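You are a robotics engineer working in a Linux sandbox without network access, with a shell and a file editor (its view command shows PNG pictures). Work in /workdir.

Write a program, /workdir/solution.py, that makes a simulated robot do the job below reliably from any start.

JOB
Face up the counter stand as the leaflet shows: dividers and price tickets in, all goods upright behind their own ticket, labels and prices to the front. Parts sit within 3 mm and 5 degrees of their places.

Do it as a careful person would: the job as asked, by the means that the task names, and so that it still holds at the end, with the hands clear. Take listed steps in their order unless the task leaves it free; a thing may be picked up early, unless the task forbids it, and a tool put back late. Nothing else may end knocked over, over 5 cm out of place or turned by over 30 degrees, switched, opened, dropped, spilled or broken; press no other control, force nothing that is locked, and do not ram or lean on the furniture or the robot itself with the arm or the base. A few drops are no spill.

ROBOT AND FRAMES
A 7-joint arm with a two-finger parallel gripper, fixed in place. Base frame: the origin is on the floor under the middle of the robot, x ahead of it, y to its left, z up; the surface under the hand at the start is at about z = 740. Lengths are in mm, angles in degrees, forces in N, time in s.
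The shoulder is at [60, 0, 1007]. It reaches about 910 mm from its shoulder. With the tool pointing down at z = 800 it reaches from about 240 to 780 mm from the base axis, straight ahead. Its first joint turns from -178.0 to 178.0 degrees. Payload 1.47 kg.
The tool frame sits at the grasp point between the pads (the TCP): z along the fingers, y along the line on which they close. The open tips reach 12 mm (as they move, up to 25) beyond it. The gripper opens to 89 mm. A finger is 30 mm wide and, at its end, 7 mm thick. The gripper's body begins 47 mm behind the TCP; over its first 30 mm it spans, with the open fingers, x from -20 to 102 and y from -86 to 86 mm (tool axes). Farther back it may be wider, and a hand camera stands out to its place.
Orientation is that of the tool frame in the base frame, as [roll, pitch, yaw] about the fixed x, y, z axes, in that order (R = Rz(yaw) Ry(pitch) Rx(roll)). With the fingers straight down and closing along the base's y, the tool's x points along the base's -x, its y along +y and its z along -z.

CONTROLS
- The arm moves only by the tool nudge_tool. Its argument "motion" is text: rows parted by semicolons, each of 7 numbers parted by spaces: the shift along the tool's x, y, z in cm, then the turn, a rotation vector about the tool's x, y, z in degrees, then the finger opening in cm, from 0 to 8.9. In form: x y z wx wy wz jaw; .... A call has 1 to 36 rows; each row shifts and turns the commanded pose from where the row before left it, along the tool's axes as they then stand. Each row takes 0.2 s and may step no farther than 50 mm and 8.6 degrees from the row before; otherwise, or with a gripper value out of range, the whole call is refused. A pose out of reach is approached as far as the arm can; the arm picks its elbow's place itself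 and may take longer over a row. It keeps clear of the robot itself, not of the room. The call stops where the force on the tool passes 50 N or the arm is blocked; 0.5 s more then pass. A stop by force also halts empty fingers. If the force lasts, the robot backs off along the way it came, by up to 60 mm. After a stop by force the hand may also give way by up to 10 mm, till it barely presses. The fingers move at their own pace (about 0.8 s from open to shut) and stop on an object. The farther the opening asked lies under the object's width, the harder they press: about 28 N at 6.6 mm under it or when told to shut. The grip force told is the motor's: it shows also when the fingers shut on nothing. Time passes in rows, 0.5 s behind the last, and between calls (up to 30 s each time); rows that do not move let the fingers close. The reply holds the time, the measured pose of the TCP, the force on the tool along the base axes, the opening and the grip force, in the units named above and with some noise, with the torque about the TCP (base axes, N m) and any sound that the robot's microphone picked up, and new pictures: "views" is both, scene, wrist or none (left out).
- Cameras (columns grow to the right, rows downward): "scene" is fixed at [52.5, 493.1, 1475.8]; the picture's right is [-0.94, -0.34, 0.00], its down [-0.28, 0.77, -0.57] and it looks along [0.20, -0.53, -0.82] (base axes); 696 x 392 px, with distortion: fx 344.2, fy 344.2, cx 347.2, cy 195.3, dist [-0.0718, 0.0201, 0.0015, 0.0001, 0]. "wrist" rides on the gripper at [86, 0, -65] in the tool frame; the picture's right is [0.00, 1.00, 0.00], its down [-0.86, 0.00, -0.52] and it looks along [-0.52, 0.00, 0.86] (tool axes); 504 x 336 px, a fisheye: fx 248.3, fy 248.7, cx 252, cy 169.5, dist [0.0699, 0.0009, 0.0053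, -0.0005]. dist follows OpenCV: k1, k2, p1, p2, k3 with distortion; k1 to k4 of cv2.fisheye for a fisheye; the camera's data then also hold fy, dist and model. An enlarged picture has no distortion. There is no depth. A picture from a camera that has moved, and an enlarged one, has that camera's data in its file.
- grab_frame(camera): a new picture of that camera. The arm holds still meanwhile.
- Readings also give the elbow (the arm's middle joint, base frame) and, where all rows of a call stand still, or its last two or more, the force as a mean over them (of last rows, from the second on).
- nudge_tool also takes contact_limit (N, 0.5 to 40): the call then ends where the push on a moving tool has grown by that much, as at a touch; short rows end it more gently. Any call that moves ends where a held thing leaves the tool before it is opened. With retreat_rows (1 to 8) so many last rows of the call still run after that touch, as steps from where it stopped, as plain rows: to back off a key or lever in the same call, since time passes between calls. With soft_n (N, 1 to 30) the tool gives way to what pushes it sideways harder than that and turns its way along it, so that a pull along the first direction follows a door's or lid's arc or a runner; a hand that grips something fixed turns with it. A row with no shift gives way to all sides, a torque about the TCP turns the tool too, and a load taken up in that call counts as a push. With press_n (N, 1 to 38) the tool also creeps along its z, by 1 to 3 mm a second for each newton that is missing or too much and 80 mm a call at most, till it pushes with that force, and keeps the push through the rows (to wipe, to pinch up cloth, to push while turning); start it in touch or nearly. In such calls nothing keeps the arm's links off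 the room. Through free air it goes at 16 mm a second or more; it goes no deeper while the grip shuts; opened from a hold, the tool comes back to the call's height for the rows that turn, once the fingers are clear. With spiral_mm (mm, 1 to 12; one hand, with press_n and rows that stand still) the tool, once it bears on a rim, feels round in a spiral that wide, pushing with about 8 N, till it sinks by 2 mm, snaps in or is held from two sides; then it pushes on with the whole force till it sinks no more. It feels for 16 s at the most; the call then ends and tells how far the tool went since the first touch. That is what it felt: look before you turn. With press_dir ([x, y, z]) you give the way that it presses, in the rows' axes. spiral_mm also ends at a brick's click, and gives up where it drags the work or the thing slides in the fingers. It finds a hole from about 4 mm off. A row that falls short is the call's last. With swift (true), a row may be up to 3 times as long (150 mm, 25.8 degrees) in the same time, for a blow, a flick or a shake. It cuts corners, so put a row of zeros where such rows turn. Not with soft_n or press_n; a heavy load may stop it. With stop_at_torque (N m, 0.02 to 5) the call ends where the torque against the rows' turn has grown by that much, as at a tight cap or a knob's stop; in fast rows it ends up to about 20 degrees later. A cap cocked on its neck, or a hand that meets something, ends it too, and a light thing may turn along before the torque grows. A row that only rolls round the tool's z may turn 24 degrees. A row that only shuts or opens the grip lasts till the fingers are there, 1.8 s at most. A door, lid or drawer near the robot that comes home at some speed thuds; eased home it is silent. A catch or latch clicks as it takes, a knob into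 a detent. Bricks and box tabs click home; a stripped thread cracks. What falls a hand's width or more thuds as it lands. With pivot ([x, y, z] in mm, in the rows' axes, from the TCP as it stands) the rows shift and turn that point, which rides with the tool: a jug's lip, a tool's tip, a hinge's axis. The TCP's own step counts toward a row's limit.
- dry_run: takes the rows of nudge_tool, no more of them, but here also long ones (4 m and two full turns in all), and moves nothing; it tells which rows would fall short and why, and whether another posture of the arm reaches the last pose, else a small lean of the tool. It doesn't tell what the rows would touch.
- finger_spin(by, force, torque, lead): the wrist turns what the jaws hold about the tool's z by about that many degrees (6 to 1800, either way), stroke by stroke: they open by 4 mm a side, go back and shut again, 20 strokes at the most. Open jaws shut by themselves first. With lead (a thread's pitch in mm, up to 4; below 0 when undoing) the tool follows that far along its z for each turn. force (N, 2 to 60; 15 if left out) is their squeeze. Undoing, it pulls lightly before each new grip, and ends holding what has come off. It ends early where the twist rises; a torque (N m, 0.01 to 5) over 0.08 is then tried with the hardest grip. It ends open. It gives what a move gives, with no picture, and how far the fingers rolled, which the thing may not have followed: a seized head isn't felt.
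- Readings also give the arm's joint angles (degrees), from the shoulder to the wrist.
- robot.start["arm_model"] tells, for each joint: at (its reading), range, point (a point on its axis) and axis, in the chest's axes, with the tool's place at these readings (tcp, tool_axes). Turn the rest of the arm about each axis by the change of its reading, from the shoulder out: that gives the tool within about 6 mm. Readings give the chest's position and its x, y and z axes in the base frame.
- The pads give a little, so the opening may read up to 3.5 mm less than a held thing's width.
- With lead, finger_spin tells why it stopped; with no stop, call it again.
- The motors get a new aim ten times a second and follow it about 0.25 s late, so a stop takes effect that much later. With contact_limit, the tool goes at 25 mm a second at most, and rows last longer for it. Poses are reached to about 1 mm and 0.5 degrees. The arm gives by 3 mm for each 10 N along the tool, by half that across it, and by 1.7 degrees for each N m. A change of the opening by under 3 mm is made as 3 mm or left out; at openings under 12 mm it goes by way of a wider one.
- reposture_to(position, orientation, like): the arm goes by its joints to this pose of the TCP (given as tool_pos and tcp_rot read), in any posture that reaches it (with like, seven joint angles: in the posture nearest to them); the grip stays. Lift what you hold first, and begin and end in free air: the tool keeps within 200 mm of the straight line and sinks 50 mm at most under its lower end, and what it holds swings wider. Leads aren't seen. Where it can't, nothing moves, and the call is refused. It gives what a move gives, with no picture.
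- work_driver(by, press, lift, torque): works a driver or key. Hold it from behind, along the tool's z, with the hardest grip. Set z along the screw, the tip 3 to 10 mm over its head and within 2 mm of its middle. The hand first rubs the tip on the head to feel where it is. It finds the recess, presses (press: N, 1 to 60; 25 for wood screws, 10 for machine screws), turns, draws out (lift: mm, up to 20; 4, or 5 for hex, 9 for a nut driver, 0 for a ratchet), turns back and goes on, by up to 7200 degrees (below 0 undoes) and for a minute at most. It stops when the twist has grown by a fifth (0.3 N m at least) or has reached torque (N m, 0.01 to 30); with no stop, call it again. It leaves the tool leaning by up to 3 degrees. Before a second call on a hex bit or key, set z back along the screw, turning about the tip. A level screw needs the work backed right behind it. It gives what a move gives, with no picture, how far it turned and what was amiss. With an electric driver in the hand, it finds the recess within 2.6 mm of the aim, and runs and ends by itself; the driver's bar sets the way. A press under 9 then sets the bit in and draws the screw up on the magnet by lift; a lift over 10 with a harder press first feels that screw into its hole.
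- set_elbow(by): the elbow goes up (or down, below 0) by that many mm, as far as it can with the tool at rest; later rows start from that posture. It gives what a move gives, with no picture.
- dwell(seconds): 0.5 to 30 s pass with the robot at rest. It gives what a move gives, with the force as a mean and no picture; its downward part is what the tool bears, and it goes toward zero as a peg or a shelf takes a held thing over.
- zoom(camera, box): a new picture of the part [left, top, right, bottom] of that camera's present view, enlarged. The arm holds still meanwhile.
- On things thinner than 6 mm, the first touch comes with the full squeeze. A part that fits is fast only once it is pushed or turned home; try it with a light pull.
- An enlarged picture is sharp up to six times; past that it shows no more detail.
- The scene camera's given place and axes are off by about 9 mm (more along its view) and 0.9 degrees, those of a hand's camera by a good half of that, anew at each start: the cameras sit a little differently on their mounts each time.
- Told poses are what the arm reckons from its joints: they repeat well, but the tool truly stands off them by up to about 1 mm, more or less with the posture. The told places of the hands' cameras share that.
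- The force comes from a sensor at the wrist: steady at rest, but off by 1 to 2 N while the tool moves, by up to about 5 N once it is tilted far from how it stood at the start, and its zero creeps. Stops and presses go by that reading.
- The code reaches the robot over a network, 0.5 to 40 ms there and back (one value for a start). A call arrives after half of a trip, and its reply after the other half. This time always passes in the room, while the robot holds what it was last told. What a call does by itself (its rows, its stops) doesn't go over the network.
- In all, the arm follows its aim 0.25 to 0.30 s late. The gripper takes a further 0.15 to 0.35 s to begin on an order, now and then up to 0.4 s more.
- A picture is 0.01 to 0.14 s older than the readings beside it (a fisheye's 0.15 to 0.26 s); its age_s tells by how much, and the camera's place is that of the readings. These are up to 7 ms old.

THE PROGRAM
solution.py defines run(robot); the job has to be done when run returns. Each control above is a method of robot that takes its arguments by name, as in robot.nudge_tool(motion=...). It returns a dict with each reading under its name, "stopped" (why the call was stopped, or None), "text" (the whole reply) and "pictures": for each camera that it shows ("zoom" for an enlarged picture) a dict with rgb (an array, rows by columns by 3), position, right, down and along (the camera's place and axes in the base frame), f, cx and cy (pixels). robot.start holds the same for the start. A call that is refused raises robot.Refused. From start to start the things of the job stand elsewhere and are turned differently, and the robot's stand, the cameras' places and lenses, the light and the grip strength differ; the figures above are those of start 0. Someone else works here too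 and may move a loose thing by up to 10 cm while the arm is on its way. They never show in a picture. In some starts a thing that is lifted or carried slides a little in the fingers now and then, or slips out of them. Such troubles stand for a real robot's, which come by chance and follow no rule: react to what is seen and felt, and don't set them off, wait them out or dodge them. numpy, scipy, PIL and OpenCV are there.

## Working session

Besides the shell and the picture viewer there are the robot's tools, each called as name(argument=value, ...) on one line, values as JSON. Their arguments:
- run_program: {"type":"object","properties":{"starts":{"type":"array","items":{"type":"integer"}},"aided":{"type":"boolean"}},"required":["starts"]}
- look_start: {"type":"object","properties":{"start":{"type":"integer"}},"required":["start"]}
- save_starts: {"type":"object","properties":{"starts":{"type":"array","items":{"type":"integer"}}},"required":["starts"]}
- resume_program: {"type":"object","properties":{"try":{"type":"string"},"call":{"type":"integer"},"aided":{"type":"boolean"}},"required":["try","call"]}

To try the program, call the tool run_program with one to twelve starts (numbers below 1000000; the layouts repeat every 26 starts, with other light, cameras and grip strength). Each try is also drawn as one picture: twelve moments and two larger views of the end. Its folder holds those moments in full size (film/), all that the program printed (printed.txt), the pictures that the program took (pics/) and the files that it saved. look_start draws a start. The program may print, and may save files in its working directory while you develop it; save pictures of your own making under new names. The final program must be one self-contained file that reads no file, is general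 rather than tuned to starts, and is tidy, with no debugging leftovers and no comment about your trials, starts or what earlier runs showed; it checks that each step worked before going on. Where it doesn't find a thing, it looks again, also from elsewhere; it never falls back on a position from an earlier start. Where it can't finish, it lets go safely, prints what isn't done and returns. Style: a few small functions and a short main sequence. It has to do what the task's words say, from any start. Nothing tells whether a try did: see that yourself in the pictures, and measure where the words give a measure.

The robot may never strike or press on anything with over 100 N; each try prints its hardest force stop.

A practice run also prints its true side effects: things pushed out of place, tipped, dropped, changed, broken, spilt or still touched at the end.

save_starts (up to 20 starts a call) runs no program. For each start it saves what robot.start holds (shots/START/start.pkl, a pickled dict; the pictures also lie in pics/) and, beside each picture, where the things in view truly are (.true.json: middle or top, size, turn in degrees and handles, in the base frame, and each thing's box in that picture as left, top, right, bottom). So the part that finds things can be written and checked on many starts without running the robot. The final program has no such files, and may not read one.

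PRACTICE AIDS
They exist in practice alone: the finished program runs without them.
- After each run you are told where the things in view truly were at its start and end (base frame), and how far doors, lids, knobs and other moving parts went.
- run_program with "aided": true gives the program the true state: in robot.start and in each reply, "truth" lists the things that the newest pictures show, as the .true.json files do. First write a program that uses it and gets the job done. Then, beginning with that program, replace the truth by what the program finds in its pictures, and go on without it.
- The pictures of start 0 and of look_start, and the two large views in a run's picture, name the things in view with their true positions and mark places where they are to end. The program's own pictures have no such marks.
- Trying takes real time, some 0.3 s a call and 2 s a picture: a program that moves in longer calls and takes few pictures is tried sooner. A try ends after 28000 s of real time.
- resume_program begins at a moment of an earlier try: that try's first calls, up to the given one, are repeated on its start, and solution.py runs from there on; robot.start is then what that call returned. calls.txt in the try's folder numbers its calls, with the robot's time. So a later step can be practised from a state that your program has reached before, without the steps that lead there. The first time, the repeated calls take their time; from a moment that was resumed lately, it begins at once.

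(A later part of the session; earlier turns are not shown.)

```bash
cd /workdir/dev; cat src/c_arm.py src/d_kinds.py
```

```text
# ---------------------------------------------------------------- the arm

OPEN = 89.0
HAND_BODY = [Solid(np.r_[grid((-22, 22), (-53, 53), [-47]), grid((-36, 36), (-53, 53), (-90, -150))]),
             box((-62, -30), (-25, 25), (-133, -82)),
             lathe([(50, -150), (50, -300)]),
             Solid(np.r_[grid((77, 102), (-15, 15), [-52]), grid((75, 118), (-15, 15), (-75, -110))]),
             box((30, 90), (-6, 6), (-150, -95))]


class Trouble(Exception):
    """A step did not work out; the job goes on from a new look at things."""


class Lost(Trouble):
    """A thing is not where it was thought to be."""

    def __init__(self, thing):
        super().__init__(f"the {thing.kind.name} is not where it was")
        self.thing = thing


class Missing(Trouble):
    """A thing was looked for everywhere in vain."""


def tip_reach(gap):
    """How far the finger tips reach beyond the TCP at this opening."""
    return np.sqrt(55 ** 2 - (gap / 2 - 10) ** 2) - 29.8


@functools.cache
def fingers(gap):
    """The fingers and their links at an opening, in the tool's axes."""
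    pad, tip = gap / 2, tip_reach(gap)
    elbow = (53 + 0.4 * gap, -36 - 0.0042 * gap ** 2)
    outlines = [(15.5, [(pad, tip), (pad + 7, tip), (pad + 7, tip - 40), (pad, tip - 40)]),
                (12, [(pad + 7, tip - 8), (pad + 14, tip - 8), (pad + 17, tip - 55), (pad + 3, tip - 55)]),
                (15, [(pad + 17, tip - 44), elbow, (elbow[0], elbow[1] - 14), (20, -60), (pad + 3, tip - 44)])]
    return [slab((-half, half), [(side * y, z) for y, z in outline]) for half, outline in outlines for side in (1, -1)]


@functools.cache
def hand_points(gap):
    return np.concatenate([s.skin(7) for s in fingers(gap)] + [s.skin(16) for s in HAND_BODY])


def hand_pose(position, camera_side, lean=0.0):
    """The fingers point down, the camera is toward the heading `camera_side`, and the hand leans that way."""
    return flat(*position, camera_side) @ turn(X, 180) @ turn(Y, -lean)


def look_pose(target, camera_side, lean, distance):
    """The tool's pose that has the camera look at a point, over the fingers, from a distance."""
    pose = hand_pose((0, 0, 0), camera_side, lean)
    return frame(target - put(pose @ CAMERA, unit((0, -0.12, 1)) * distance)) @ pose


class Kinematics:
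    """Forward and inverse kinematics for many postures at once; angles in degrees."""

    def __init__(self, start):
        model, chest = start["arm_model"], np.array(start["chest axes"])
        self.rest, self.limits = np.array(model["at"]), np.array(model["range"])
        self.points = np.array(model["point"]) @ chest + start["chest position"]
        self.axes = unit(np.array(model["axis"]) @ chest)
        self.tool = measured_pose(start)
        self.shoulder = self.points[1]

    def forward(self, joints):
        """The tool's poses, and a point on each joint's axis with its direction."""
        pose = np.tile(np.eye(4), (len(joints), 1, 1))
        points, axes = [], []
        for point, axis, angle in zip(self.points, self.axes, np.radians(joints - self.rest).T):
            points.append(pose[:, :3, :3] @ point + pose[:, :3, 3])
            axes.append(pose[:, :3, :3] @ axis)
            link = np.tile(np.eye(4), (len(joints), 1, 1))
            link[:, :3, :3] = Rotation.from_rotvec(np.outer(angle, axis)).as_matrix()
            link[:, :3, 3] = point - link[:, :3, :3] @ point
            pose = pose @ link
        return pose @ self.tool, np.stack(points, 1), np.stack(axes, 1)

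    def solve(self, goals, near=None):
        """Elbow-up postures for the goals (reached from `near`, if given), and which of them are usable."""
        goals = np.asarray(goals).reshape(-1, 4, 4)
        joints = np.tile([0.0, 10, 0, 100, 0, 70, 0], (len(goals), 1))
        joints[:, 0] = heading((goals[:, :3, 3] - self.shoulder).T)
        joints[:, 6] = wrap(joints[:, 0] - heading(goals[:, :3, 1].T) - 90)
        if near is not None:
            joints[:] = near
        for count in range(36):
            poses, points, axes = self.forward(joints)
            twist = Rotation.from_matrix(goals[:, :3, :3] @ poses[:, :3, :3].transpose(0, 2, 1)).as_rotvec()
            miss = np.c_[(goals[:, :3, 3] - poses[:, :3, 3]) / 300, twist]
            slopes = np.concatenate([np.cross(axes, poses[:, None, :3, 3] - points) / 300, axes], 2)
            liking = np.zeros_like(joints)
            if near is None and count < 30:
                liking[:, 2] = -0.25 * joints[:, 2]
                liking[:, 6] = -2.0 * (count > 8) * (joints[:, 6] - np.clip(joints[:, 6], -150, 150))
            wanted = miss - np.einsum("nji,nj->ni", slopes, np.radians(liking))
            gain = np.linalg.solve(slopes.transpose(0, 2, 1) @ slopes + 1e-3 * np.eye(6), wanted[..., None])
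            step = liking + np.degrees(slopes @ gain)[..., 0]
            joints += step * np.minimum(1, 25 / (np.abs(step).max(1, keepdims=True) + 1e-9))
            joints[:, 3] = np.maximum(joints[:, 3], 30)
            if near is None:
                joints[:, 6] = wrap(joints[:, 6])
        free = ((joints > self.limits[:, 0] + 3) & (joints < self.limits[:, 1] - 3)).all(1)
        return joints, free & (np.abs(miss).max(1) < 2e-3) & (joints[:, 3] > 36) & (np.abs(joints[:, 5]) > 12)


def strain(joints):
    """How awkward postures are: a swung-out elbow, a stretched arm, or a wrist near its stops."""
    return (np.abs(joints[:, 2]) / 30 + np.maximum(np.abs(joints[:, 6]) - 150, 0) / 15
            + np.maximum(55 - joints[:, 3], 0) / 12 + np.maximum(joints[:, 3] - 155, 0) / 10
            + np.maximum(30 - joints[:, 5], 0) / 10 + np.maximum(np.abs(joints[:, 4]) - 90, 0) / 30)


def measured_pose(reading):
    return frame(reading["tool_pos"], Rotation.from_euler("xyz", reading["tcp_rot"], degrees=True).as_matrix())


class Arm:
    """Moves the tool and takes pictures."""

    def __init__(self, robot):
        self.robot, self.reading = robot, robot.start
        self.kinematics = Kinematics(robot.start)
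        self.jaw = OPEN
        self.mount = np.eye(4)
        self.wide = View(robot.start["pictures"]["wrist"], self.mount, self.gap)

    @property
    def pose(self):
        return measured_pose(self.reading)

    @property
    def gap(self):
        return round(self.reading["finger_gap"])

    @property
    def joints(self):
        return np.array(self.reading["joint angles"])

    @property
    def force(self):
        return np.array(self.reading["wrist_force"])

    def send(self, steps, **options):
        """Run steps (mm and degrees, in the tool's axes), then let the arm come to rest."""
        steps = list(steps) + [np.zeros(6)] * 2
        for first in range(0, len(steps), 36):
            rows = [np.r_[step[:3] / 10, step[3:], self.jaw / 10] for step in steps[first:first + 36]]
            motion = "; ".join(" ".join(f"{value:.4f}" for value in row) for row in rows)
            self.reading = self.robot.nudge_tool(motion=motion, **options)
            if self.reading["stopped"]:
                return False
        return True

    def glide(self, *goals, stride=25.0, **options):
        """Go straight from pose to pose, `stride` mm a row. Returns whether nothing stopped the move."""
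        stations = [self.pose]
        for goal in goals:
            start, whole = stations[-1], step_between(stations[-1], goal)
            count = int(max(np.linalg.norm(whole[:3]) / stride, np.linalg.norm(whole[3:]) / 6)) + 1
            stations += [start @ small(whole * k / count) for k in range(1, count + 1)]
        return self.send([step_between(a, b) for a, b in itertools.pairwise(stations)], **options)

    def set_jaw(self, opening):
        self.jaw = float(np.clip(opening, 0, OPEN))
        self.send([np.zeros(6)] * (3 + int(abs(self.jaw - self.gap) / 25)))

    def swing(self, joints, leg=50.0):
        """Go by the joints to a posture, in legs of so many degrees, or shorter ones where these are refused."""
        start = self.joints
        legs = int((np.abs(joints - start) * (1, 1, 1, 1, 1, 1, 0.62)).max() / leg) + 1
        for posture in np.linspace(start, joints, legs + 1)[1:]:
            goal = self.kinematics.forward(posture[None])[0][0]
            try:
                self.reading = self.robot.reposture_to(
                    position=goal[:3, 3].tolist(), like=posture.tolist(),
                    orientation=Rotation.from_matrix(goal[:3, :3]).as_euler("xyz", degrees=True).tolist())
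            except self.robot.Refused as refusal:
                if leg < 10:
                    raise Trouble(f"the arm refused a move: {refusal}")
                return self.swing(joints, leg / 2.5)
            if self.reading["stopped"]:
                raise Trouble(f"a move was stopped: {self.reading['stopped']}")

    def snap(self, points=None):
        """A picture of the whole view, or an enlarged one of the part that holds these points."""
        if points is None:
            return View(self.robot.grab_frame(camera="wrist")["pictures"]["wrist"], self.mount, self.gap)
        pixels = self.wide.pixels(points, self.pose @ CAMERA @ self.mount)
        size = self.wide.size
        low, high = np.clip(pixels.min(0) - 6, 0, size - 40), np.clip(pixels.max(0) + 6, 40, size)
        corners = np.r_[low, np.maximum(high, low + 40)].astype(int).tolist()
        return View(self.robot.zoom(camera="wrist", box=corners)["pictures"]["zoom"], self.mount, self.gap)
# ---------------------------------------------------------------- the things of the job
# Each stands on its origin with z up. Goods and the stand have their front toward -y; plates are thin along x.
# A way in is a list of poses, relative to the place, each with how far short of it a touch may end the move.

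TABLE = 740.0
RACK = 21  # The racks hide the plates up to this height.
WHITE = np.log([235.0, 235, 235])


def chroma(colour):
    """A log colour without its brightness."""
    return colour - colour.mean(-1, keepdims=True)


Grip = collections.namedtuple("Grip", "pose width cost")


def grip_at(tip, camera_side, lean, width, cost):
    """The grip that has the finger tips at this point when they are shut on this width."""
    return Grip(hand_pose(tip, camera_side, lean) @ frame(-tip_reach(width) * Z), width, cost)


class Stand:
    name, colour, middle = "stand", np.log([40.0, 115, 75]), 55 * Z
    rests, turns, marks = [frame()], [0], grid((-60, 60), [40], [30])
    solids = [box((-140, 140), (-80, 80), (0, 12)), box((-140, 140), (-80, -77.5), (0, 15.2)),
              box((-140, 140), (-68, -64), (0, 23)), box((-140, 140), (76, 80), (0, 124.5)),
              *[slab((side * 136.3, side * 139.7), [(-64, 0), (-64, 30), (16, 86), (76, 86), (76, 0)])
                for side in (1, -1)],
              *[box((x - 31.2, x + 31.2), (6.3, 76), (0, 54)) for x in (-102, -34, 34, 102)]]
    faces = np.c_[grid(range(-130, 131, 10), [75.9], (62, 75, 88)), np.tile(-Y, (81, 1))]

    def __init__(self):
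        green = WHITE - self.colour
        self.header = mirrored(np.r_[edge((0, 75.8, 93.3), (134, 75.8, 93.3), -Z, green),
                                     edge((0, 75.8, 122.8), (134, 75.8, 122.8), Z, green),
                                     edge((135.9, 75.8, 95), (135.9, 75.8, 121), X, green),
                                     edge((0, 80, 125), (138, 80, 125), Z - Y, LIGHTER)])
        self.wall = box((-140.1, 140.1), (75.9, 80.1), (0, 125))
        rows = [edge((0, -67.8, 23.15), (134, -67.8, 23.15), Y + Z, LIGHTER),
                edge((0, -63.8, 23.15), (134, -63.8, 23.15), Z - Y, LIGHTER),
                edge((0, -80.5, 15.7), (138, -80.5, 15.7), Y + Z, ANY)]
        for x, side in ((2.4, 1), (65.6, -1), (70.4, 1)):
            rows += [edge((x, 9, 54.65), (x, 72, 54.65), side * X + Z, LIGHTER),
                     edge((x, 6, 16), (x, 6, 50), side * X, LIGHTER)]
        for x in (34, 102):
            rows += [edge((x - 26, 6, 56.6), (x + 26, 6, 56.6), Y + Z, ANY),
                     edge((x - 24, -71.7, 14), (x + 24, -71.7, 14), Y + Z, LIGHTER),
                     edge((x - 24, -76.05, 14), (x + 24, -76.05, 14), Z - Y, LIGHTER)]
            rows += [edge((x + 26.5 * side, -75.3, 14), (x + 26.5 * side, -72.5, 14), Z + side * X, LIGHTER)
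                     for side in (1, -1)]
        for x, side in ((140.05, -1), (136.4, 1)):
            rows += [edge((x, 20, 86.4), (x, 72, 86.4), side * X + Z, LIGHTER),
                     edge((x, -60, 33.7), (x, 12, 83.55), side * X + Z, LIGHTER)]
        self.rows = mirrored(np.concatenate(rows))

    def edges(self, eye, printed):
        return np.r_[self.rows, self.header if eye[1] < 60 else outline(self.wall, eye, ANY, False)]

    def pattern(self, rest):
        """Points in the thing, points just beside them outside of it, and which of the first are coloured."""
        header = grid(np.linspace(-128, 128, 9), [75.8], (100, 116))
        ends = grid((-128, 128), [75.8], (100, 108, 116))
        return (np.r_[header, ends], np.r_[header + (header - (0, 75.8, 108)) * (0, 0, 2.5), ends * (1.15, 1, 1)],
                np.ones(24, bool))


class Part:
    """What dividers, tickets and goods share."""

    def pattern(self, rest):
        """Points in the thing, points just beside them outside of it, and which of the first are coloured."""
        up = rest[2, :3]
        solids = self.outlined[:1] if up[2] > 0.9 else self.outlined
        rims = [outline(solid, 3000 * up + self.middle + (9, 7, 5), ANY, False) for solid in solids]
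        rims = [rows[(rows[:, 6:9] @ up > -0.1) & (np.abs(rows[:, 3:6] @ up) < 0.8)] for rows in rims]
        rims = [rows[::len(rows) // 16 + 1] for rows in rims]
        rows = np.concatenate(rims)
        outward = unit(rows[:, 6:9] - np.outer(rows[:, 6:9] @ up, up))
        inner = rows[:, :3] - min(5, self.width / 2) * outward - up
        return inner, rows[:, :3] + self.margin * outward, np.arange(len(rows)) < len(rims[0])


class Plate(Part):
    """A divider, or a ticket with a white price field on its +x face."""
    rests, margin, legible, marks = [frame(5 * Z)], 13, 0.4, grid([0], (-20, 20), [28])

    def __init__(self, name, colour, width, corners, tips, way_in, price=None):
        self.name, self.colour, self.width, self.price = name, np.log(colour), width, price
        self.solids = self.outlined = [slab((-width / 2, width / 2), corners)]
        self.middle = self.solids[0].hull.points.mean(0)
        self.way_in = way_in
        self.turns = (0, 180) if price else (0,)
        face = grid([width / 2], range(-24, 25, 2), np.arange(17, 37, 1.5))
        self.faces = np.concatenate([np.c_[face, np.tile(X, (len(face), 1))] * (s, s, 1, s, s, 1) for s in (1, -1)])
        self.grips = [grip_at((0, y, z + abs(lean) / 4), side, lean, width, abs(lean) / 10)
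                      for side, (y, z) in zip((90, -90), tips) for lean in range(-30, 31, 10)]

    def paint(self, points):
        half, low, high = self.price
        field = (points[:, 0] > 0) & (np.abs(points[:, 1]) < half) & (points[:, 2] > low) & (points[:, 2] < high)
        return np.where(field[:, None], 0.7 * WHITE + 0.3 * self.colour, self.colour)

    def edges(self, eye, printed):
        rows = [outline(self.solids[0], eye, -chroma(self.colour))]
        if printed and unit(eye - self.middle)[0] > 0.2:
            half, low, high = self.price
            corners = np.array([(self.width / 2, y, z) for y, z in ((-half, low), (-half, high), (half, high), (half, low))])
            rows += [edge(a, b, np.cross(b - a, X), self.colour - WHITE) for a, b in zip(corners, np.roll(corners, 1, 0))]
        return np.concatenate(rows)


class Good(Part):
    """A jar or a bottle: a coloured cap, a coloured label with a white field in front and a white label behind."""
    turns, margin, legible = range(0, 360, 3), 6, 0.25
    way_in = [(frame(18 * Z), 0), (frame(-2.5 * Z), 8)]

    def __init__(self, name, colour, filling, body, cap, labels, name_span):
        """Labels are given as bottom, top and half of the angle that they span."""
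        self.name, self.colour, self.filling = name, np.log(colour), np.log(filling)
        self.labels, self.name_span = labels, name_span
        self.radius, (cap_radius, height) = body[0][0], cap[-1]
        self.width, self.middle, self.marks = 2 * self.radius, height / 2 * Z, np.outer((0.4, 0.9), height * Z)
        self.solids, self.outlined = ([lathe(cap, step), lathe(body, step)] for step in (20, 5))
        self.rests = [frame(3 * Z), frame((self.radius + 3) * Z) @ turn(Y, 90)]
        angle, z = grid(range(0, 360, 3), np.arange(labels[0][0] - 6.5, labels[0][1] + 4, 1.5)).T
        self.faces = np.c_[(self.radius + 0.3) * toward(angle) + np.outer(z, Z), toward(angle)]
        self.grips = [grip_at((height - depth) * Z, side, lean, 2 * cap_radius, abs(lean) / 10 + 6 - depth / 5)
                      for depth in (29, 22, 15) for side in range(0, 360, 15) for lean in (-32, -22, -11, 0, 11, 22, 32)]
        self.grips += [grip_at(0.42 * height * Z - 5 * toward(side), side, lean, self.width, 5)
                       for side in range(0, 360, 10) for lean in (40, 50)]

    def paint(self, points):
        angle, z = wrap(heading(points.T) + 90), points[:, 2]
        label, field, back = self.labels
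        low, high = field[:2]
        writing = [(label, 0), (field, 1), ((low + 3.8, high - 3.7, 43), 0.65), ((high + 4.1, high + 9.4, 33), 0.4),
                   ((low - 8.5, low - 2.2, self.name_span), 0.45), ((low - 15.6, low - 11.4, 18), 0.25)]
        patches = [(0, patch, white * WHITE + (1 - white) * self.colour) for patch, white in writing]
        patches += [(180, back, WHITE), (180, (back[0] + 3, back[0] + 16, 28), WHITE - 0.6),
                    (180, (back[1] - 9, back[1] - 4, 28), WHITE - 0.4)]
        colours = np.tile(self.filling, (len(points), 1))
        for middle, (bottom, top, half), colour in patches:
            colours[(np.abs(wrap(angle - middle)) < half) & (z > bottom) & (z < top)] = colour
        return colours

    def edges(self, eye, printed):
        body = outline(self.outlined[1], eye, ANY, False)
        cap = outline(self.outlined[0], eye, ANY if printed else -chroma(self.colour), False)
        rows = [cap, body[np.abs(body[:, 5]) > 0.5]]
        changes = (-chroma(self.colour), self.colour - WHITE, DARKER)
        for (low, high, half), middle, change in zip(self.labels, (-90, -90, 90), changes) if printed else ():
            angles = middle + np.arange(8 - half, half - 7, 5)
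            border = [np.c_[self.radius * toward(angles) + z * Z, toward(angles + 90),
                            np.tile(np.r_[side * Z, unit(change)], (len(angles), 1))]
                      for z, side in ((low, -1), (high, 1))]
            for side in (1, -1):
                foot = self.radius * toward(middle + side * half)
                border.append(edge(foot + (low + 3) * Z, foot + (high - 3) * Z,
                                   toward(middle + side * (half + 90)), change))
            border = np.concatenate(border)
            rows.append(border[(unit(border[:, :2]) * unit(eye[:2] - border[:, :2])).sum(1) > 0.25])
        return np.concatenate(rows)


def bottle(name, colour, filling):
    return Good(name + " bottle", colour, filling, [(23.1, 0), (23.1, 99), (12, 123)], [(14.9, 130.5), (14.9, 149.2)],
                [(34.3, 90.8, 72.6), (52.4, 76.2, 58.8), (39.2, 80.2, 39.5)], 51)


def jar(name, colour, name_span):
    return Good(name + " jar", colour, (190, 190, 190), [(25.1, 0), (25.1, 81)], [(25.6, 86.5), (25.6, 101.3)],
                [(20.3, 75.9, 72), (38.4, 62.1, 58.3), (26, 66, 40)], name_span)


def ticket(name, colour):
    return Plate(name + " ticket", colour, 3, grid((-26, 26), (0, 38)), [(0, 20.5)] * 2,
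                 [(frame(18 * Z), 0), (frame(-0.5 * Z), 5.5)], price=(15.7, 11.3, 26))


TEAL, ORANGE, BLUE, RED = (45, 115, 130), (215, 145, 50), (70, 110, 210), (195, 70, 60)
STAND = Stand()
DIVIDER = Plate("divider", (110, 152, 129), 4, [(-69, 0), (69, 0), (69, 85), (10, 85), (-69, 30)], [(14, 50), (24, 56)],
                [(frame((0, 69 + y, z)) @ turn(X, 3) @ frame(-69 * Y), short)
                 for y, z, short in ((-3, 58, 0), (1.5, 8, 22))])
TICKETS = [ticket("soy sauce", TEAL), ticket("vinegar", ORANGE), ticket("sugar", BLUE), ticket("salt", RED)]
GOODS = [bottle("soy sauce", TEAL, (55, 55, 55)), bottle("vinegar", ORANGE, (115, 85, 55)),
         jar("sugar", BLUE, 42), jar("salt", RED, 30)]

# The leaflet's steps in their order: what goes where on the stand. In a row the low jars go in before the bottles.
Place = dataclasses.make_dataclass("Place", ["name", "kind", "pose"], eq=False)
LANES = (-102, -34, 34, 102)
PLACES = ([Place(f"divider {k + 1}", DIVIDER, flat(x, 6, 12, 0)) for k, x in enumerate((-68, 0, 68))]
          + [Place(kind.name, kind, flat(x, -73.9, 6, -90)) for kind, x in zip(TICKETS, LANES)]
          + [Place(f"{row} {GOODS[k].name}", GOODS[k], flat(LANES[k], y, z, 0))
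             for row, y, z in (("back", 41, 57), ("front", -29, 12)) for k in (2, 3, 1, 0)])
```

```bash
cd /workdir/dev; cat src/e_find.py src/f_move.py
```

```text
# ---------------------------------------------------------------- finding and measuring

FOUND = 0.06  # The least merit of a find.
SEEN = 0.5  # The least share of a thing's edges that a picture has to bear out.


class Thing:
    """A thing of the job and what is known of it."""

    def __init__(self, kind, pose):
        self.kind, self.pose = kind, pose
        self.faced = False
        self.held = False
        self.place = None
        self.taken_from = None
        self.views = []

    @property
    def upright(self):
        return self.pose[2, 2] > 0.8

    @property
    def middle(self):
        return put(self.pose, self.kind.middle)

    @property
    def body(self):
        return self.pose, self.kind.solids

    def corners(self, margin):
        """The corners of a box round the thing."""
        points = np.concatenate([solid.hull.points for solid in self.kind.solids])
        return put(self.pose, grid(*zip(points.min(0) - margin, points.max(0) + margin)))


def in_sight(view, points, thing, pose, others):
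    """Which of these points of a thing the picture shows."""
    points = put(pose, points)
    return (view.inside(view.pixels(points), 5) & ~hidden(points, view.eye, [(pose, thing.kind.solids)], -0.3)
            & ~hidden(points, view.eye, others, 0.5)
            & ~hidden(points, view.eye, [(view.tool, fingers(view.gap) + HAND_BODY[:1])], 0 if thing.held else 4))


def edges_in_sight(thing, others, view, pose):
    edges = thing.kind.edges(put(inverse(pose), view.eye), thing.faced)
    if isinstance(thing.kind, Plate) and thing.upright:
        edges = edges[put(pose, edges[:, :3])[:, 2] > TABLE + RACK]
        alike = [body for body in others if body[1] is thing.kind.solids]
        edges[hidden(3 * put(pose, edges[:, :3]) - 2 * view.eye, view.eye, alike, 0), 9:] = ANY
    return edges[in_sight(view, edges[:, :3], thing, pose, others)]


def faces_in_sight(thing, view, others):
    faces = thing.kind.faces
    ray = unit(put(inverse(thing.pose), view.eye) - faces[:, :3])
    facing = (ray * faces[:, 3:]).sum(1) > np.maximum(0.45 * np.linalg.norm(ray[:, :2], axis=1), 0.15)
    return faces[facing & in_sight(view, faces[:, :3], thing, thing.pose, others), :3]


def read_print(thing, view, others):
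    """Turn the thing about its axis so that its labels or its price lie as in the picture, if that is clear."""
    points, turns = faces_in_sight(thing, view, others), np.array(thing.kind.turns)
    if len(turns) < 2 or len(points) < 120:
        return
    columns = np.unique(points[:, :2].round(1), axis=0, return_inverse=True)[1].ravel()

    def contrasts(colours):
        """Shade and gloss change round a thing, so brightness counts only within each upright line."""
        light = colours.mean(1)
        light -= (np.bincount(columns, light) / np.bincount(columns))[columns]
        values = np.r_[light, 0.85 * chroma(colours - colours.mean(0)).ravel()]
        return values / np.sqrt(values @ values + 0.05 ** 2 * len(light))

    blurred = cv2.GaussianBlur(view.log, (0, 0), 0.7 * view.px_per_mm(thing.middle))
    seen = contrasts(sample(blurred, view.pixels(put(thing.pose, points))))
    scores = np.array([seen @ contrasts(thing.kind.paint(put(turn(Z, -angle), points))) for angle in turns])
    best = turns[scores.argmax()]
    if scores.max() > max(thing.kind.legible, scores[np.abs(wrap(turns - best)) > 75].max() + 0.08):
        thing.pose, thing.faced = thing.pose @ turn(Z, best), True


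def fit(thing, views, others, axes, spread):
    """Move the thing, within a spread along and about these axes, to where its edges are. Returns their support.

    Edges close by are taken unless those farther off bear it out clearly better."""
    start = inverse(axes) @ thing.pose
    near, far = (align(functools.partial(edges_in_sight, thing, others), views,
                       lambda step: [axes @ small(step) @ start] * len(views), spread, reach)
                 for reach in (0, max(1.3 * max(spread[:3]), spread[4])))
    step, support = far if far[1] > near[1] + 0.05 else near
    thing.pose = axes @ small(step) @ start
    return support


def slide(thing, view, others, axes):
    """Let a held thing slide down, and swing about the y of these axes, as far as the picture suggests."""
    edges = edges_in_sight(thing, others, view, thing.pose)
    drops, swings = grid(np.arange(-1, 22, 0.5), np.arange(-9, 9.1, 0.5)).T
    likely = np.abs(swings) <= 0.6 + np.abs(drops) * (0.45 if thing.kind is DIVIDER else 0.15)
    drops, swings = drops[likely], swings[likely]
    poses = np.array([axes @ small([0, 0, -drop, 0, swing, 0]) @ inverse(axes) @ thing.pose
                      for drop, swing in zip(drops, swings)])
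    if len(edges):
        offsets, strength, shifts = probe(view, edges, thing.pose, poses, 24, 161)
        merit = np.average(merits(offsets, strength, shifts), 0, shifts.var(1))
        thing.pose = poses[np.argmax(merit - 0.01 * np.clip(drops, 0, 2) - 0.001 * drops - 0.004 * np.abs(swings))]


def measure_resting(thing, views, others, reach):
    """Measure a thing that rests within `reach` mm of where it is thought to be. Returns the support."""
    axes = flat(*thing.middle, heading(thing.pose[:3, 0 if thing.upright else 2]))
    if thing.place and isinstance(thing.kind, Plate):
        return fit(thing, views, others, axes, (1, 1, reach, reach / 2, 1.5, 0.7))
    rolls = 0.01 if thing.upright or not thing.faced else 6
    turns = 0.01 if isinstance(thing.kind, Good) and thing.upright and not thing.faced else min(reach + 2, 8)
    height = 0.3 if thing.place or isinstance(thing.kind, Plate) else reach / 3
    return fit(thing, views, others, axes, (reach, reach, height, rolls, 0.01, turns))


def colour_map(view, kind, white, bodies):
    """For each pixel its colour and how much it stands out as the kind's; NaN on the bodies and the fingers."""
    wanted, shown = chroma(kind.colour), chroma(view.log - white)
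    along = shown @ unit(wanted)
    aside = np.linalg.norm(shown - along[..., None] * unit(wanted), axis=2) / (0.3 * np.abs(along) + 0.03)
    like = np.clip(2.5 * along / np.linalg.norm(wanted) - 0.5, 0, 1) / (1 + aside ** 4) * view.standing_out
    if isinstance(kind, Plate):
        like = ndimage.maximum_filter(like, 2 * round(view.f[0] / 250) + 1)
    mask = np.pad(np.zeros(view.size[::-1] - 2, np.uint8), 1, constant_values=1)
    for pose, solids in [(view.tool, fingers(view.gap))] + bodies:
        for solid in solids:
            pixels = view.pixels(put(pose, solid.skin(20)))
            if view.inside(pixels).any():
                cv2.fillConvexPoly(mask, cv2.convexHull(np.clip(pixels, -4000, 4000).astype(np.int32)), 1)
    return np.where(cv2.dilate(mask, None)[..., None], np.nan, np.dstack([view.log, like])).astype(np.float32)


def known_mean(values, doubt):
    """The mean over the first and last axes of the values that are known, drawn toward zero where few are."""
    return np.nansum(values, (0, -1)) / (np.isfinite(values).sum((0, -1)) + doubt * values.shape[-1])


def likeness(maps, spots, inner, outer, coloured):
    """How well the pictures show a pattern, coloured within and different without, at each spot."""
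    within, differs = np.full((2, len(maps), len(spots), len(inner)), np.nan)
    for k, (view, image) in enumerate(maps):
        near = view.inside(view.pixels(spots + inner.mean(0)), -40)
        inside, outside = (sample(image, view.pixels(spots[near, None] + points)) for points in (inner, outer))
        contrast = np.minimum(np.linalg.norm((inside - outside)[..., :3], axis=2) / 0.4, 1)
        within[k, near] = inside[..., 3]
        differs[k, near] = np.where(coloured, 1 - outside[..., 3] * (1 - 0.7 * contrast), contrast)
    return known_mean(within[..., coloured], 0.4) * known_mean(differs, 0.05) ** 2


def guesses(kind, maps):
    """Poses at which the pictures show the kind's colour in the kind's shape, with a score, the best first."""
    area = grid(np.arange(-300, 950, 4), np.arange(-900, 900, 4), [TABLE])
    area = area[np.hypot(area[:, 0] - 60, area[:, 1]) < 880]
    scores, poses = [], []
    for rest in kind.rests:
        inner, outer, coloured = kind.pattern(rest)
        inner, outer = put(rest, inner), put(rest, outer)
        key = inner[coloured].mean(0)
        shown = known_mean(np.array([sample(image, view.pixels(area + key[2] * Z))[:, 3:] for view, image in maps]), 0.4)
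        order = np.argsort(-shown)[:4000]
        spots = area[order[shown[order] > 0.2]]
        for yaw in [0] if isinstance(kind, Good) and rest[2, 2] > 0.9 else range(0, 360, 4):
            turned = turn(Z, yaw) @ frame(-key * (1, 1, 0))
            scores.append(likeness(maps, spots, put(turned, inner), put(turned, outer), coloured))
            poses.append(np.tile(turned @ rest, (len(spots), 1, 1)))
            poses[-1][:, :3, 3] += spots
    scores, poses = np.concatenate(scores), np.concatenate(poses)
    marks = put_each(poses, kind.marks)
    while len(scores) and scores.max() > 0.08:
        best = scores.argmax()
        yield scores[best], poses[best]
        scores[np.linalg.norm(marks - marks[best], axis=2).max(1) < 20] = 0


def find(kind, views, white, known, reach=8):
    """The things of a kind that the pictures seem to show besides the known things, with a merit, the best first."""
    alike = [thing.body for thing in known if unit(chroma(thing.kind.colour)) @ unit(chroma(kind.colour)) > 0.9]
    bodies = [thing.body for thing in known]
    maps = [(view, colour_map(view, kind, white, alike)) for view in views]
    found = []
    for score, pose in itertools.islice(guesses(kind, maps), 7):
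        thing = Thing(kind, pose)
        merit = score ** 2 * measure_resting(thing, views, bodies, reach) * (1 if thing.upright else 0.65)
        if merit > FOUND and clearance(put(thing.pose, kind.marks)[None], bodies)[0] > 5:
            found.append((merit, thing))
    return best_first(found)


def best_first(found):
    return sorted(found, key=lambda pair: -pair[0])
# ---------------------------------------------------------------- moving among the things

CLUTTER = 150.0  # Things that are no part of the job are taken to be no higher than this above the counter.


def raised(pose, height):
    return frame(height * Z) @ pose


class Counter:
    """What is known of the things on the counter, and safe moves among them."""

    def __init__(self, robot):
        self.arm = Arm(robot)
        self.things = []
        self.stand = Thing(STAND, frame(TABLE * Z))
        self.white = np.zeros(3)
        self.in_hand = None
        self.spots = []

    @property
    def held(self):
        return next((thing for thing in self.things if thing.held), None)

    @property
    def ceiling(self):
        """The height above the counter over which the way is free, also when something has been moved."""
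        return max([CLUTTER] + [thing.corners(0)[:, 2].max() - TABLE for thing in self.things if thing.place])

    def of_kind(self, kind):
        return [thing for thing in self.things if thing.kind is kind]

    def set_stand(self, pose):
        """Take the stand, with all that is in it, to be at this pose."""
        for thing in self.things:
            if thing.place and not thing.held:
                thing.pose = pose @ inverse(self.stand.pose) @ thing.pose
        self.stand.pose = pose

    def bodies(self, *apart_from):
        return [thing.body for thing in self.things if thing not in apart_from and not thing.held]

    def load(self):
        """Points on the hand and on what it holds, in the tool's axes."""
        carried = [put(self.in_hand, solid.skin(10)) for solid in self.held.kind.solids] if self.held else []
        return np.concatenate([hand_points(self.arm.gap)] + carried)

    def room(self, tools, points, floor, *apart_from):
        """For each pose of the tool, the least distance of its points from the things and from a floor."""
        points = put_each(np.asarray(tools), points)
        return np.minimum(clearance(points, self.bodies(*apart_from)), points[..., 2].min(1) - TABLE - floor)

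    def hover(self, tool, least, floor=20):
        """The pose at least so far above this one at which the hand and its load are well clear."""
        poses = [raised(tool, height) for height in np.arange(least, 260, 10)]
        room = self.room(poses, self.load(), floor)
        return poses[np.minimum(room, 15).argmax()]

    def stations(self, joints):
        """Postures above this one, and drawn in toward the robot, that have everything over the clutter."""
        kinematics = self.arm.kinematics
        pose = kinematics.forward(joints[None])[0][0]
        rise = max(0, TABLE + self.ceiling + 25 - put(pose, self.load())[:, 2].min())
        inward = -toward(heading(pose[:3, 3] - kinematics.shoulder))
        shifts = [(rise + up) * Z + back * inward for back in (0, 50, 110) for up in (0, 50, 100)]
        postures, usable = kinematics.solve([frame(shift) @ pose for shift in shifts], joints)
        return sorted(zip(np.linalg.norm(shifts, axis=1)[usable], map(tuple, postures[usable])))

    def leg_room(self, start, end, floor):
        path = np.linspace(start, end, 3 + int(np.abs(np.subtract(end, start)) @ (4, 4, 2, 3, 2, 2, 1) / 10))
        return self.room(self.arm.kinematics.forward(path)[0], self.load()[::2], floor).min()

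    def route(self, goal):
        """Postures that lead up, over everything and down to a posture."""
        start = self.arm.joints
        ends = [[(length, via) for length, via in self.stations(end)
                 if self.leg_room(end, via, 0) > min(6, self.leg_room(end, end, 0) - 2)] for end in (start, goal)]
        pairs = sorted(itertools.product(*ends), key=lambda pair: pair[0][0] + pair[1][0])
        for needed in (14, 5):
            for (_, first), (_, second) in pairs:
                if self.leg_room(first, second, self.ceiling - 14) > needed:
                    return np.array([first, second, goal])
        raise Trouble("no clear way")

    def travel(self, goal):
        """Take the tool to a pose in free air."""
        arm = self.arm
        distance, angle = apart(arm.pose, goal)
        joints, usable = arm.kinematics.solve(goal, arm.joints)
        if (distance < 120 and angle < 25 and usable[0] and strain(joints)[0] < strain(arm.joints[None])[0] + 1
                and self.leg_room(arm.joints, joints[0], 0) > min(6, self.leg_room(arm.joints, arm.joints, 0) - 2)):
            if not arm.glide(goal):
                raise Trouble(f"a move was stopped: {arm.reading['stopped']}")
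            return
        joints, usable = arm.kinematics.solve(goal)
        if not usable[0]:
            raise Trouble("a pose is out of reach")
        route = self.route(joints[0])
        for posture, following in itertools.pairwise(route):
            if min(np.abs(posture - arm.joints).max(), np.abs(posture - following).max()) > 0.5:
                arm.swing(posture)
        arm.swing(route[-1])
        arm.send([])

    def go_and_look(self, target, side, distance, lean=0, subject=None):
        """Take the camera to where it sees a point from about this side, and the subject hidden the least."""
        options = grid(range(-180, 180, 15), (-35, -20, -8, 5, 18, 30), (0, 50))
        poses = np.array([look_pose(target, side + way, tilt, distance + more) for way, tilt, more in options])
        joints, usable = self.arm.kinematics.solve(poses)
        cost = np.abs(options - (0, lean, 0)) @ (1 / 20, 1 / 15, 1 / 30) + strain(joints)
        cost[~usable | (self.room(poses, self.load()[::3], CLUTTER - 10) < 25)] = np.inf
        if not np.isfinite(cost).any():
            raise Trouble("no place to look from")
        best = np.argsort(cost)[:min(25, np.isfinite(cost).sum())]
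        if subject:
            points = put(subject.pose, subject.kind.faces[::17, :3])
            cost[best] += [6 * hidden(points, put(pose, CAMERA[:3, 3]), self.bodies(subject), 2).mean()
                           for pose in poses[best]]
        self.travel(poses[best[cost[best].argmin()]])
```

```bash
cd /workdir/dev; cat src/g_survey.py src/h_hand.py src/i_job.py
```

```text
# ---------------------------------------------------------------- the first look round

def white_of(views):
    """The colour that white has in these pictures."""
    pixels = np.concatenate([view.log.reshape(-1, 3) for view in views])
    least = pixels.min(1)
    return chroma(np.median(pixels[least >= np.percentile(least, 98)], 0))


def sweep(counter, bearings):
    """Pictures of the counter from high up, at these bearings from the robot."""
    views = []
    for bearing in bearings:
        spot = counter.arm.kinematics.shoulder * (1, 1, 0) + 340 * toward(bearing) + (TABLE + 330) * Z
        counter.travel(hand_pose(spot, bearing, -47))
        views.append(counter.arm.snap())
    return views


def look_round(counter, middle, radius, sides, distance=340):
    """Pictures of a patch of the counter from several sides; side 0 is the one away from the robot."""
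    views = []
    for side in sides:
        counter.go_and_look(middle, heading(middle - counter.arm.kinematics.shoulder) + side, distance, 5)
        views.append(counter.arm.snap(middle + radius * toward(np.arange(0, 360, 30))))
    return views


def calibrate(counter):
    """Learn how the camera sits on the hand by looking at the stand from all round. Returns the pictures."""
    arm, stand = counter.arm, counter.stand
    views, seen = [], []
    for side, lean in ((180, -20), (75, 0), (25, 12), (-25, -20), (-75, 0)):
        counter.go_and_look(stand.middle, heading(-stand.pose[:3, 1]) + side, 290, lean)
        views.append(arm.snap(stand.corners(5)))
        alone = Thing(STAND, stand.pose)
        if fit(alone, views[-1:], [], stand.pose, (24, 24, 10, 1, 1, 4)) < SEEN:
            raise Trouble("the stand is not where it was seen")
        seen.append(alone.pose)

    def poses_for(state):
        return [view.camera @ inverse(view.camera @ small(state[6:])) @ stand.pose @ small(state[:6]) for view in views]

    def misfit(state):
        steps = [step_between(a, b) * (1, 1, 0.5, 2, 2, 2) for a, b in zip(seen, poses_for(state))]
        return np.r_[np.ravel(steps), state * (0, 0, 0.5, 9, 9, 0, 0.05, 0.05, 0.05, 0.3, 0.3, 0.3)]

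    rough = optimize.least_squares(misfit, np.zeros(12), loss="soft_l1").x
    fine, support = align(functools.partial(edges_in_sight, stand, []), views,
                          lambda state: poses_for(rough + state), (5, 5, 1, 0.1, 0.1, 1, 5, 5, 5, 1, 1, 1), 2)
    if support < 0.75:
        raise Trouble("the pictures of the stand do not agree")
    stand.pose = stand.pose @ small((rough + fine)[:6])
    arm.mount = arm.mount @ small((rough + fine)[6:])
    return views


def find_stand(counter, views, check):
    """Set the stand where the pictures best show it and a check bears it out. Returns what the check returns."""
    last = counter.stand.pose
    for _, seen in best_first(pair for view in views for pair in find(STAND, [view], counter.white, [], 18))[:5]:
        counter.set_stand(flat(*seen.pose[:2, 3], last[2, 3], heading(seen.pose[:3, 0])))
        with contextlib.suppress(Trouble):
            return check(counter)
    counter.set_stand(last)
    raise Lost(counter.stand)


def add_things(counter, kinds, views):
    """Add as many things of these kinds as the job takes, as far as the pictures show them."""
    for kind in kinds:
        for _ in range(sum(place.kind is kind for place in PLACES)):
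            counter.things += [thing for _, thing in find(kind, views, counter.white, counter.things)[:1]]


def survey(counter):
    """Find the stand, learn the camera's place, and find all that is to go in. Returns the things."""
    wide = sweep(counter, (-15, 18, 51, 84))
    counter.white = white_of(wide)
    counter.things = [counter.stand]
    near = find_stand(counter, wide, calibrate)
    for view in wide + near:
        view.camera = view.told @ counter.arm.mount
    front = put(counter.stand.pose, (0, -70, 30))
    close = look_round(counter, front, 190, (-140, 140, 0))
    add_things(counter, GOODS[::-1] + [DIVIDER], wide + close)
    add_things(counter, TICKETS, near + close)
    return counter.things
# ---------------------------------------------------------------- close looks

def measure(counter, thing, view, reach):
    """Measure a resting thing in a new picture, along with the last ones if it has not moved. Tells if it is there."""
    others = counter.bodies(thing) + ([counter.held.body] if counter.held else [])
    before = thing.pose
    if measure_resting(thing, [view], others, reach) < SEEN:
        thing.pose = before
        return False
    earlier = [old for old in thing.views if old is not view and apart(before, thing.pose)[0] < 4]
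    thing.views = earlier[-1:] + [view]
    if len(thing.views) > 1:
        measure_resting(thing, thing.views, others, 3)
    return True


def measure_stand(counter, view, reach=8):
    """Measure the stand in a picture."""
    seen = Thing(STAND, counter.stand.pose)
    others = counter.bodies(counter.stand) + ([counter.held.body] if counter.held else [])
    if fit(seen, [view], others, seen.pose, (reach, reach, 0.01, 0.01, 0.01, reach / 3)) < SEEN - 0.1:
        raise Lost(counter.stand)
    counter.set_stand(seen.pose)


def measure_held(counter, view, lifted):
    """Measure how the held thing sits in the fingers. Once it is lifted, it may have slid down."""
    thing, tool, others = counter.held, counter.arm.pose, counter.bodies()
    axes = flat(*put(tool, (tip_reach(view.gap) - 9) * Z), heading(tool[:3, 1]) - 90)
    thing.pose = tool @ counter.in_hand
    if lifted:
        slide(thing, view, others, axes)
    along, down = (0.5, 1) if lifted else (2, 0.3)
    fit(thing, [view], others, axes, (along, 1, down, 1, 0.5, 4 if isinstance(thing.kind, Good) else 0.5))
    counter.in_hand = inverse(tool) @ thing.pose


def sides_to_look_from(counter, thing):
    if thing.place:
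        front = heading(-counter.stand.pose[:3, 1])
        return front + np.array((60, -60, 35, -35) if thing.kind is DIVIDER else (0, 25, -25, 0))
    if isinstance(thing.kind, Plate):
        return heading(thing.pose[:3, 0]) + np.array((20, 170, -40, 140) if thing.kind.price else (50, -130, 130, -50))
    return heading(thing.middle - counter.arm.kinematics.shoulder) + np.array((0, 150, -100, 70))


def inspect(counter, thing):
    """Look closely at a thing till its place and the way that it faces are known."""
    thing.faced, thing.views, misses = False, [], 0
    for side in sides_to_look_from(counter, thing):
        counter.go_and_look(thing.middle, side, 230, 15, thing)
        if thing.place:
            measure_stand(counter, counter.arm.snap(counter.stand.corners(0)))
        view = counter.arm.snap(thing.corners(15))
        if measure(counter, thing, view, 8):
            read_print(thing, view, counter.bodies(thing))
            if len(thing.kind.turns) == 1 or thing.faced and measure(counter, thing, view, 2):
                return
        elif (misses := misses + 1) == 2:
            break
    raise Lost(thing)


# ---------------------------------------------------------------- choosing a grip

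Move = collections.namedtuple("Move", "grip width place goal")
SLACK = 12  # The fingers open so much wider than what they take or leave.


def awkwardness(counter, thing, poses, grips):
    """The cost of coming down on the thing, at each pose with its grip; infinite where that cannot be done."""
    kinematics = counter.arm.kinematics
    tools, widths = poses @ np.array([grip.pose for grip in grips]), np.array([grip.width for grip in grips])
    costs = np.where(tools[:, 2, 2] < -0.55, 0.0, np.inf)
    if np.isfinite(costs).any():
        joints, usable = kinematics.solve(tools[costs == 0])
        above, clear = kinematics.solve(raised(tools[costs == 0], 70), joints)
        costs[costs == 0] = np.where(usable & clear, np.maximum(strain(joints), strain(above)), np.inf)
    known = spatial.ConvexHull(np.concatenate([other.corners(25)[:, :2] for other in counter.things]
                                              + [[kinematics.shoulder[:2]]])).equations
    for width in set(widths[np.isfinite(costs)]):
        some, points = np.isfinite(costs) & (widths == width), hand_points(round(width + SLACK))
        room = np.min([counter.room(raised(tools[some], up), points, 5, thing) for up in (0, 20, 45)], 0)
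        points = put_each(tools[some], points[::5])
        astray = np.minimum((points[..., :2] @ known[:, :2].T + known[:, 2]).max(2), TABLE + CLUTTER - points[..., 2])
        costs[some] += np.where(room > 1.5, np.maximum(8 - room, 0) / 1.5 + np.maximum(astray.max(1), 0) / 6, np.inf)
    return costs


def plan(counter, thing, place):
    """The easiest move of a thing to its place, or else to a free spot from which it can be moved there."""
    grips = thing.kind.grips
    taking = awkwardness(counter, thing, thing.pose, grips) + [grip.cost for grip in grips]
    leaving = awkwardness(counter, thing, counter.stand.pose @ place.pose, grips)
    best = np.argmin(taking + leaving)
    if np.isfinite(taking + leaving)[best] and (thing.upright or not counter.spots):
        return Move(grips[best].pose, grips[best].width, place, None)
    free = [spot for spot in counter.spots if clearance(np.array([[spot + 30 * Z]]), counter.bodies(thing))[0] > 35]
    options = [(k, flat(*spot, yaw)) for k in np.argsort(taking)[:6] if np.isfinite(taking[k])
               for spot in free for yaw in range(0, 360, 20)] if isinstance(thing.kind, Good) else []
    if options:
        costs = awkwardness(counter, thing, np.array([goal for _, goal in options]), [grips[k] for k, _ in options])
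        costs += [taking[k] for k, _ in options]
        for index in np.argsort(costs)[:min(12, np.isfinite(costs).sum())]:
            k, goal = options[index]
            if np.isfinite(awkwardness(counter, thing, goal, grips) + leaving).any():
                return Move(grips[k].pose, grips[k].width, None, goal)
    raise Trouble(f"no grip takes the {thing.kind.name} to its place")


# ---------------------------------------------------------------- taking and leaving

def lower(arm, tool, limit):
    """Go over a pose and down to it, the last bit slowly. Returns how far above it a touch stopped the tool."""
    height = arm.pose[2, 3] - tool[2, 3]
    if height < 8 or arm.glide(raised(tool, height), raised(tool, 6), stride=5, contact_limit=limit):
        arm.glide(tool, stride=1.5, contact_limit=limit)
    return arm.pose[2, 3] - tool[2, 3] if arm.reading["stopped"] else 0.0


def rise(counter):
    """Go straight up till the hand and its load are clear."""
    clear = counter.hover(counter.arm.pose, 0)
    if apart(clear, counter.arm.pose)[0] > 1:
        counter.arm.glide(clear, stride=12)


def take(counter, thing, move):
    arm = counter.arm
    arm.set_jaw(move.width + SLACK)
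    counter.travel(counter.hover(thing.pose @ move.grip, 35))
    if not measure(counter, thing, arm.snap(thing.corners(12)), 5):
        raise Trouble(f"the {thing.kind.name} is not seen under the hand")
    if lower(arm, thing.pose @ move.grip, 5) > 1:
        raise Trouble(f"the fingers met something at the {thing.kind.name}")
    arm.set_jaw(0)
    if isinstance(thing.kind, Good) and thing.upright and not thing.place:
        counter.spots.append(thing.pose[:3, 3])
    off_centre = step_between(arm.pose, thing.pose @ move.grip) * (1, 0, 1, 0, 1, 0)
    counter.in_hand = small(off_centre) @ inverse(move.grip)
    thing.held, thing.views, thing.taken_from = True, [], (thing.pose, thing.place)
    thing.place = None
    check_hold(counter, lifted=False)
    at_first = counter.in_hand
    if arm.glide(raised(arm.pose, 25), stride=5):
        rise(counter)
    check_hold(counter)
    if apart(at_first, counter.in_hand)[0] > 10:
        put_back(counter)
        raise Trouble(f"the {thing.kind.name} slid too far in the fingers")


def feel_hold(counter):
    """Make sure that the fingers do not shut on nothing."""
    arm, thing = counter.arm, counter.held
    if arm.reading["stopped"]:
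        arm.set_jaw(0)
    thing.pose = arm.pose @ counter.in_hand
    if arm.reading["finger_gap"] < 1.5:
        thing.held = False
        if apart(thing.pose, thing.taken_from[0])[0] > 80:
            raise Lost(thing)
        thing.pose, thing.place = thing.taken_from
        raise Trouble(f"the {thing.kind.name} slipped out")


def check_hold(counter, extra=(), lifted=True):
    """Measure the held thing in a picture that also shows some more points, and return the picture."""
    feel_hold(counter)
    view = counter.arm.snap(np.concatenate([counter.held.corners(10), *extra]))
    measure_held(counter, view, lifted)
    return view


def leave(counter, move):
    """Set the held thing down at the move's place or goal, looking before each leg of the way in."""
    arm, thing = counter.arm, counter.held

    def goal():
        return counter.stand.pose @ move.place.pose if move.place else move.goal

    def tool(offset):
        return goal() @ offset @ inverse(counter.in_hand)

    counter.travel(counter.hover(tool(thing.kind.way_in[0][0]), 0, 120 if move.place else 20))
    for offset, short in thing.kind.way_in:
        view = check_hold(counter, [put(goal(), grid((-70, 70), (-70, 70), [0]))])
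        if move.place:
            measure_stand(counter, view, 5)
        if lower(arm, tool(offset), 7) > short:
            raise Trouble(f"the {thing.kind.name} met something on its way in")
    let_go(counter, goal(), move.place)


def let_go(counter, pose, place):
    thing = counter.held
    counter.arm.set_jaw(counter.arm.gap + SLACK - 2)
    thing.pose, thing.held, thing.place = pose, False, place
    rise(counter)


def put_back(counter):
    """Set the held thing down where it was taken from."""
    check_hold(counter)
    pose, place = counter.held.taken_from
    pose = counter.stand.pose @ place.pose if place else pose
    tool = pose @ inverse(counter.in_hand)
    if np.linalg.norm((tool - counter.arm.pose)[:2, 3]) > 15:
        counter.travel(counter.hover(tool, 30))
    lower(counter.arm, raised(tool, -2.5), 7)
    let_go(counter, pose, place)
# ---------------------------------------------------------------- the job

def look_at_stand(counter):
    stand = counter.stand
    counter.go_and_look(stand.middle, heading(-stand.pose[:3, 1]), 300)
    measure_stand(counter, counter.arm.snap(stand.corners(20)), 15)


def search_stand(counter):
    """Find the stand again after it has been moved."""
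    try:
        find_stand(counter, look_round(counter, counter.stand.middle, 230, (180, 130, -130)), look_at_stand)
    except Lost:
        find_stand(counter, sweep(counter, (-30, 0, 30, 60, 95)), look_at_stand)


def wider_looks(counter, near):
    """Sets of pictures: from round a point, then from round the stand, then of the whole counter."""
    yield look_round(counter, near * (1, 1, 0) + (TABLE + 30) * Z, 190, (0, 130, -130))
    yield look_round(counter, put(counter.stand.pose, (0, -120, 30)), 230, (60, 180, -60))
    yield sweep(counter, (-30, 0, 30, 60, 95))


def search(counter, kind, near):
    """Find a thing that has been moved, dropped or overlooked. What seems to be one is checked from close by."""
    counter.arm.set_jaw(OPEN)
    wrong = []
    for views in wider_looks(counter, near):
        found = best_first(pair for some in [views] + [[view] for view in views]
                           for pair in find(kind, some, counter.white, counter.things))
        new = (thing for _, thing in found if all(np.linalg.norm(thing.middle - spot) > 15 for spot in wrong))
        for thing in itertools.islice(new, 4):
            wrong.append(thing.middle)
            with contextlib.suppress(Trouble):
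                inspect(counter, thing)
                counter.things.append(thing)
                return
    raise Missing(f"no {kind.name} was found")


def sits(counter, thing, place, leeway=1.0):
    """Whether a thing is in a place. It cannot sit too low, so that is put down to the measuring."""
    middle = frame(thing.kind.middle)
    x, y, z, *turned = step_between(counter.stand.pose @ place.pose @ middle, thing.pose @ middle)
    return np.linalg.norm((x, y, max(z, 0))) < 2.1 * leeway and np.linalg.norm(turned) < 3.5 * leeway


def choose(counter, place):
    """The thing for a place: the one that is there, else the nearest, and an upright one before one that lies."""
    goal = put(counter.stand.pose, place.pose[:3, 3])
    if not any(thing.place in (None, place) for thing in counter.of_kind(place.kind)):
        search(counter, place.kind, goal)
    return min((thing for thing in counter.of_kind(place.kind) if thing.place in (None, place)),
               key=lambda thing: np.linalg.norm(thing.middle - goal) + 500 * (not thing.upright))


def recover(counter, trouble):
    """Get the hand clear, and look for what has gone missing."""
    lost = getattr(trouble, "thing", None)
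    if counter.held:
        feel_hold(counter)
    rise(counter)
    if lost is counter.stand:
        search_stand(counter)
    elif lost in counter.things:
        counter.things.remove(lost)
        search(counter, lost.kind, lost.middle)


def fill(counter, place):
    """Bring a thing of the right kind to a place and see that it sits there. Tells whether it does."""
    trouble, move, setbacks = None, None, 0
    for _ in range(14):
        try:
            recover(counter, trouble)
            trouble = None
            if counter.held and (move is None or setbacks > 3):
                put_back(counter)
            if not counter.held:
                thing = choose(counter, place)
                inspect(counter, thing)
                if sits(counter, thing, place):
                    thing.place = place
                    return True
                move, setbacks = plan(counter, thing, place), 0
                take(counter, thing, move)
            leave(counter, move)
        except Trouble as new:
            print(f"{place.name}: {new}")
            trouble, setbacks = new, setbacks + 1
            if isinstance(new, Missing):
                break
    return False


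def look_over(counter):
    """Look at the whole stand from two sides. Returns the places in which a thing is seen to sit."""
    stand, views = counter.stand, []
    counter.arm.set_jaw(OPEN)
    for side in (20, -20):
        counter.go_and_look(stand.middle, heading(-stand.pose[:3, 1]) + side, 290)
        views.append(counter.arm.snap(np.r_[stand.corners(0), raised(stand.pose, 200)[None, :3, 3]]))
        measure_stand(counter, views[-1])
    placed = [thing for thing in counter.things if thing.place]
    return [thing.place for thing in placed if measure_resting(thing, views, counter.bodies(thing), 3) > SEEN - 0.1
            and sits(counter, thing, thing.place, 1.25)]


def attempt(step, counter):
    """Run a step till it goes through, recovering from each trouble. Returns what it returns, or else None."""
    trouble = None
    for _ in range(4):
        try:
            recover(counter, trouble)
            return step(counter)
        except Trouble as new:
            print(new)
            trouble = new


def run(robot):
    counter, undone = Counter(robot), PLACES
    for _ in range(3 if attempt(survey, counter) else 0):
        for place in undone:
            fill(counter, place)
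        if counter.held:
            attempt(put_back, counter)
        seen = attempt(look_over, counter) or []
        undone = [place for place in PLACES if place not in seen]
        if not undone:
            break
    print("Not done: " + ", ".join(place.name for place in undone) if undone else "The stand is faced up.")
```

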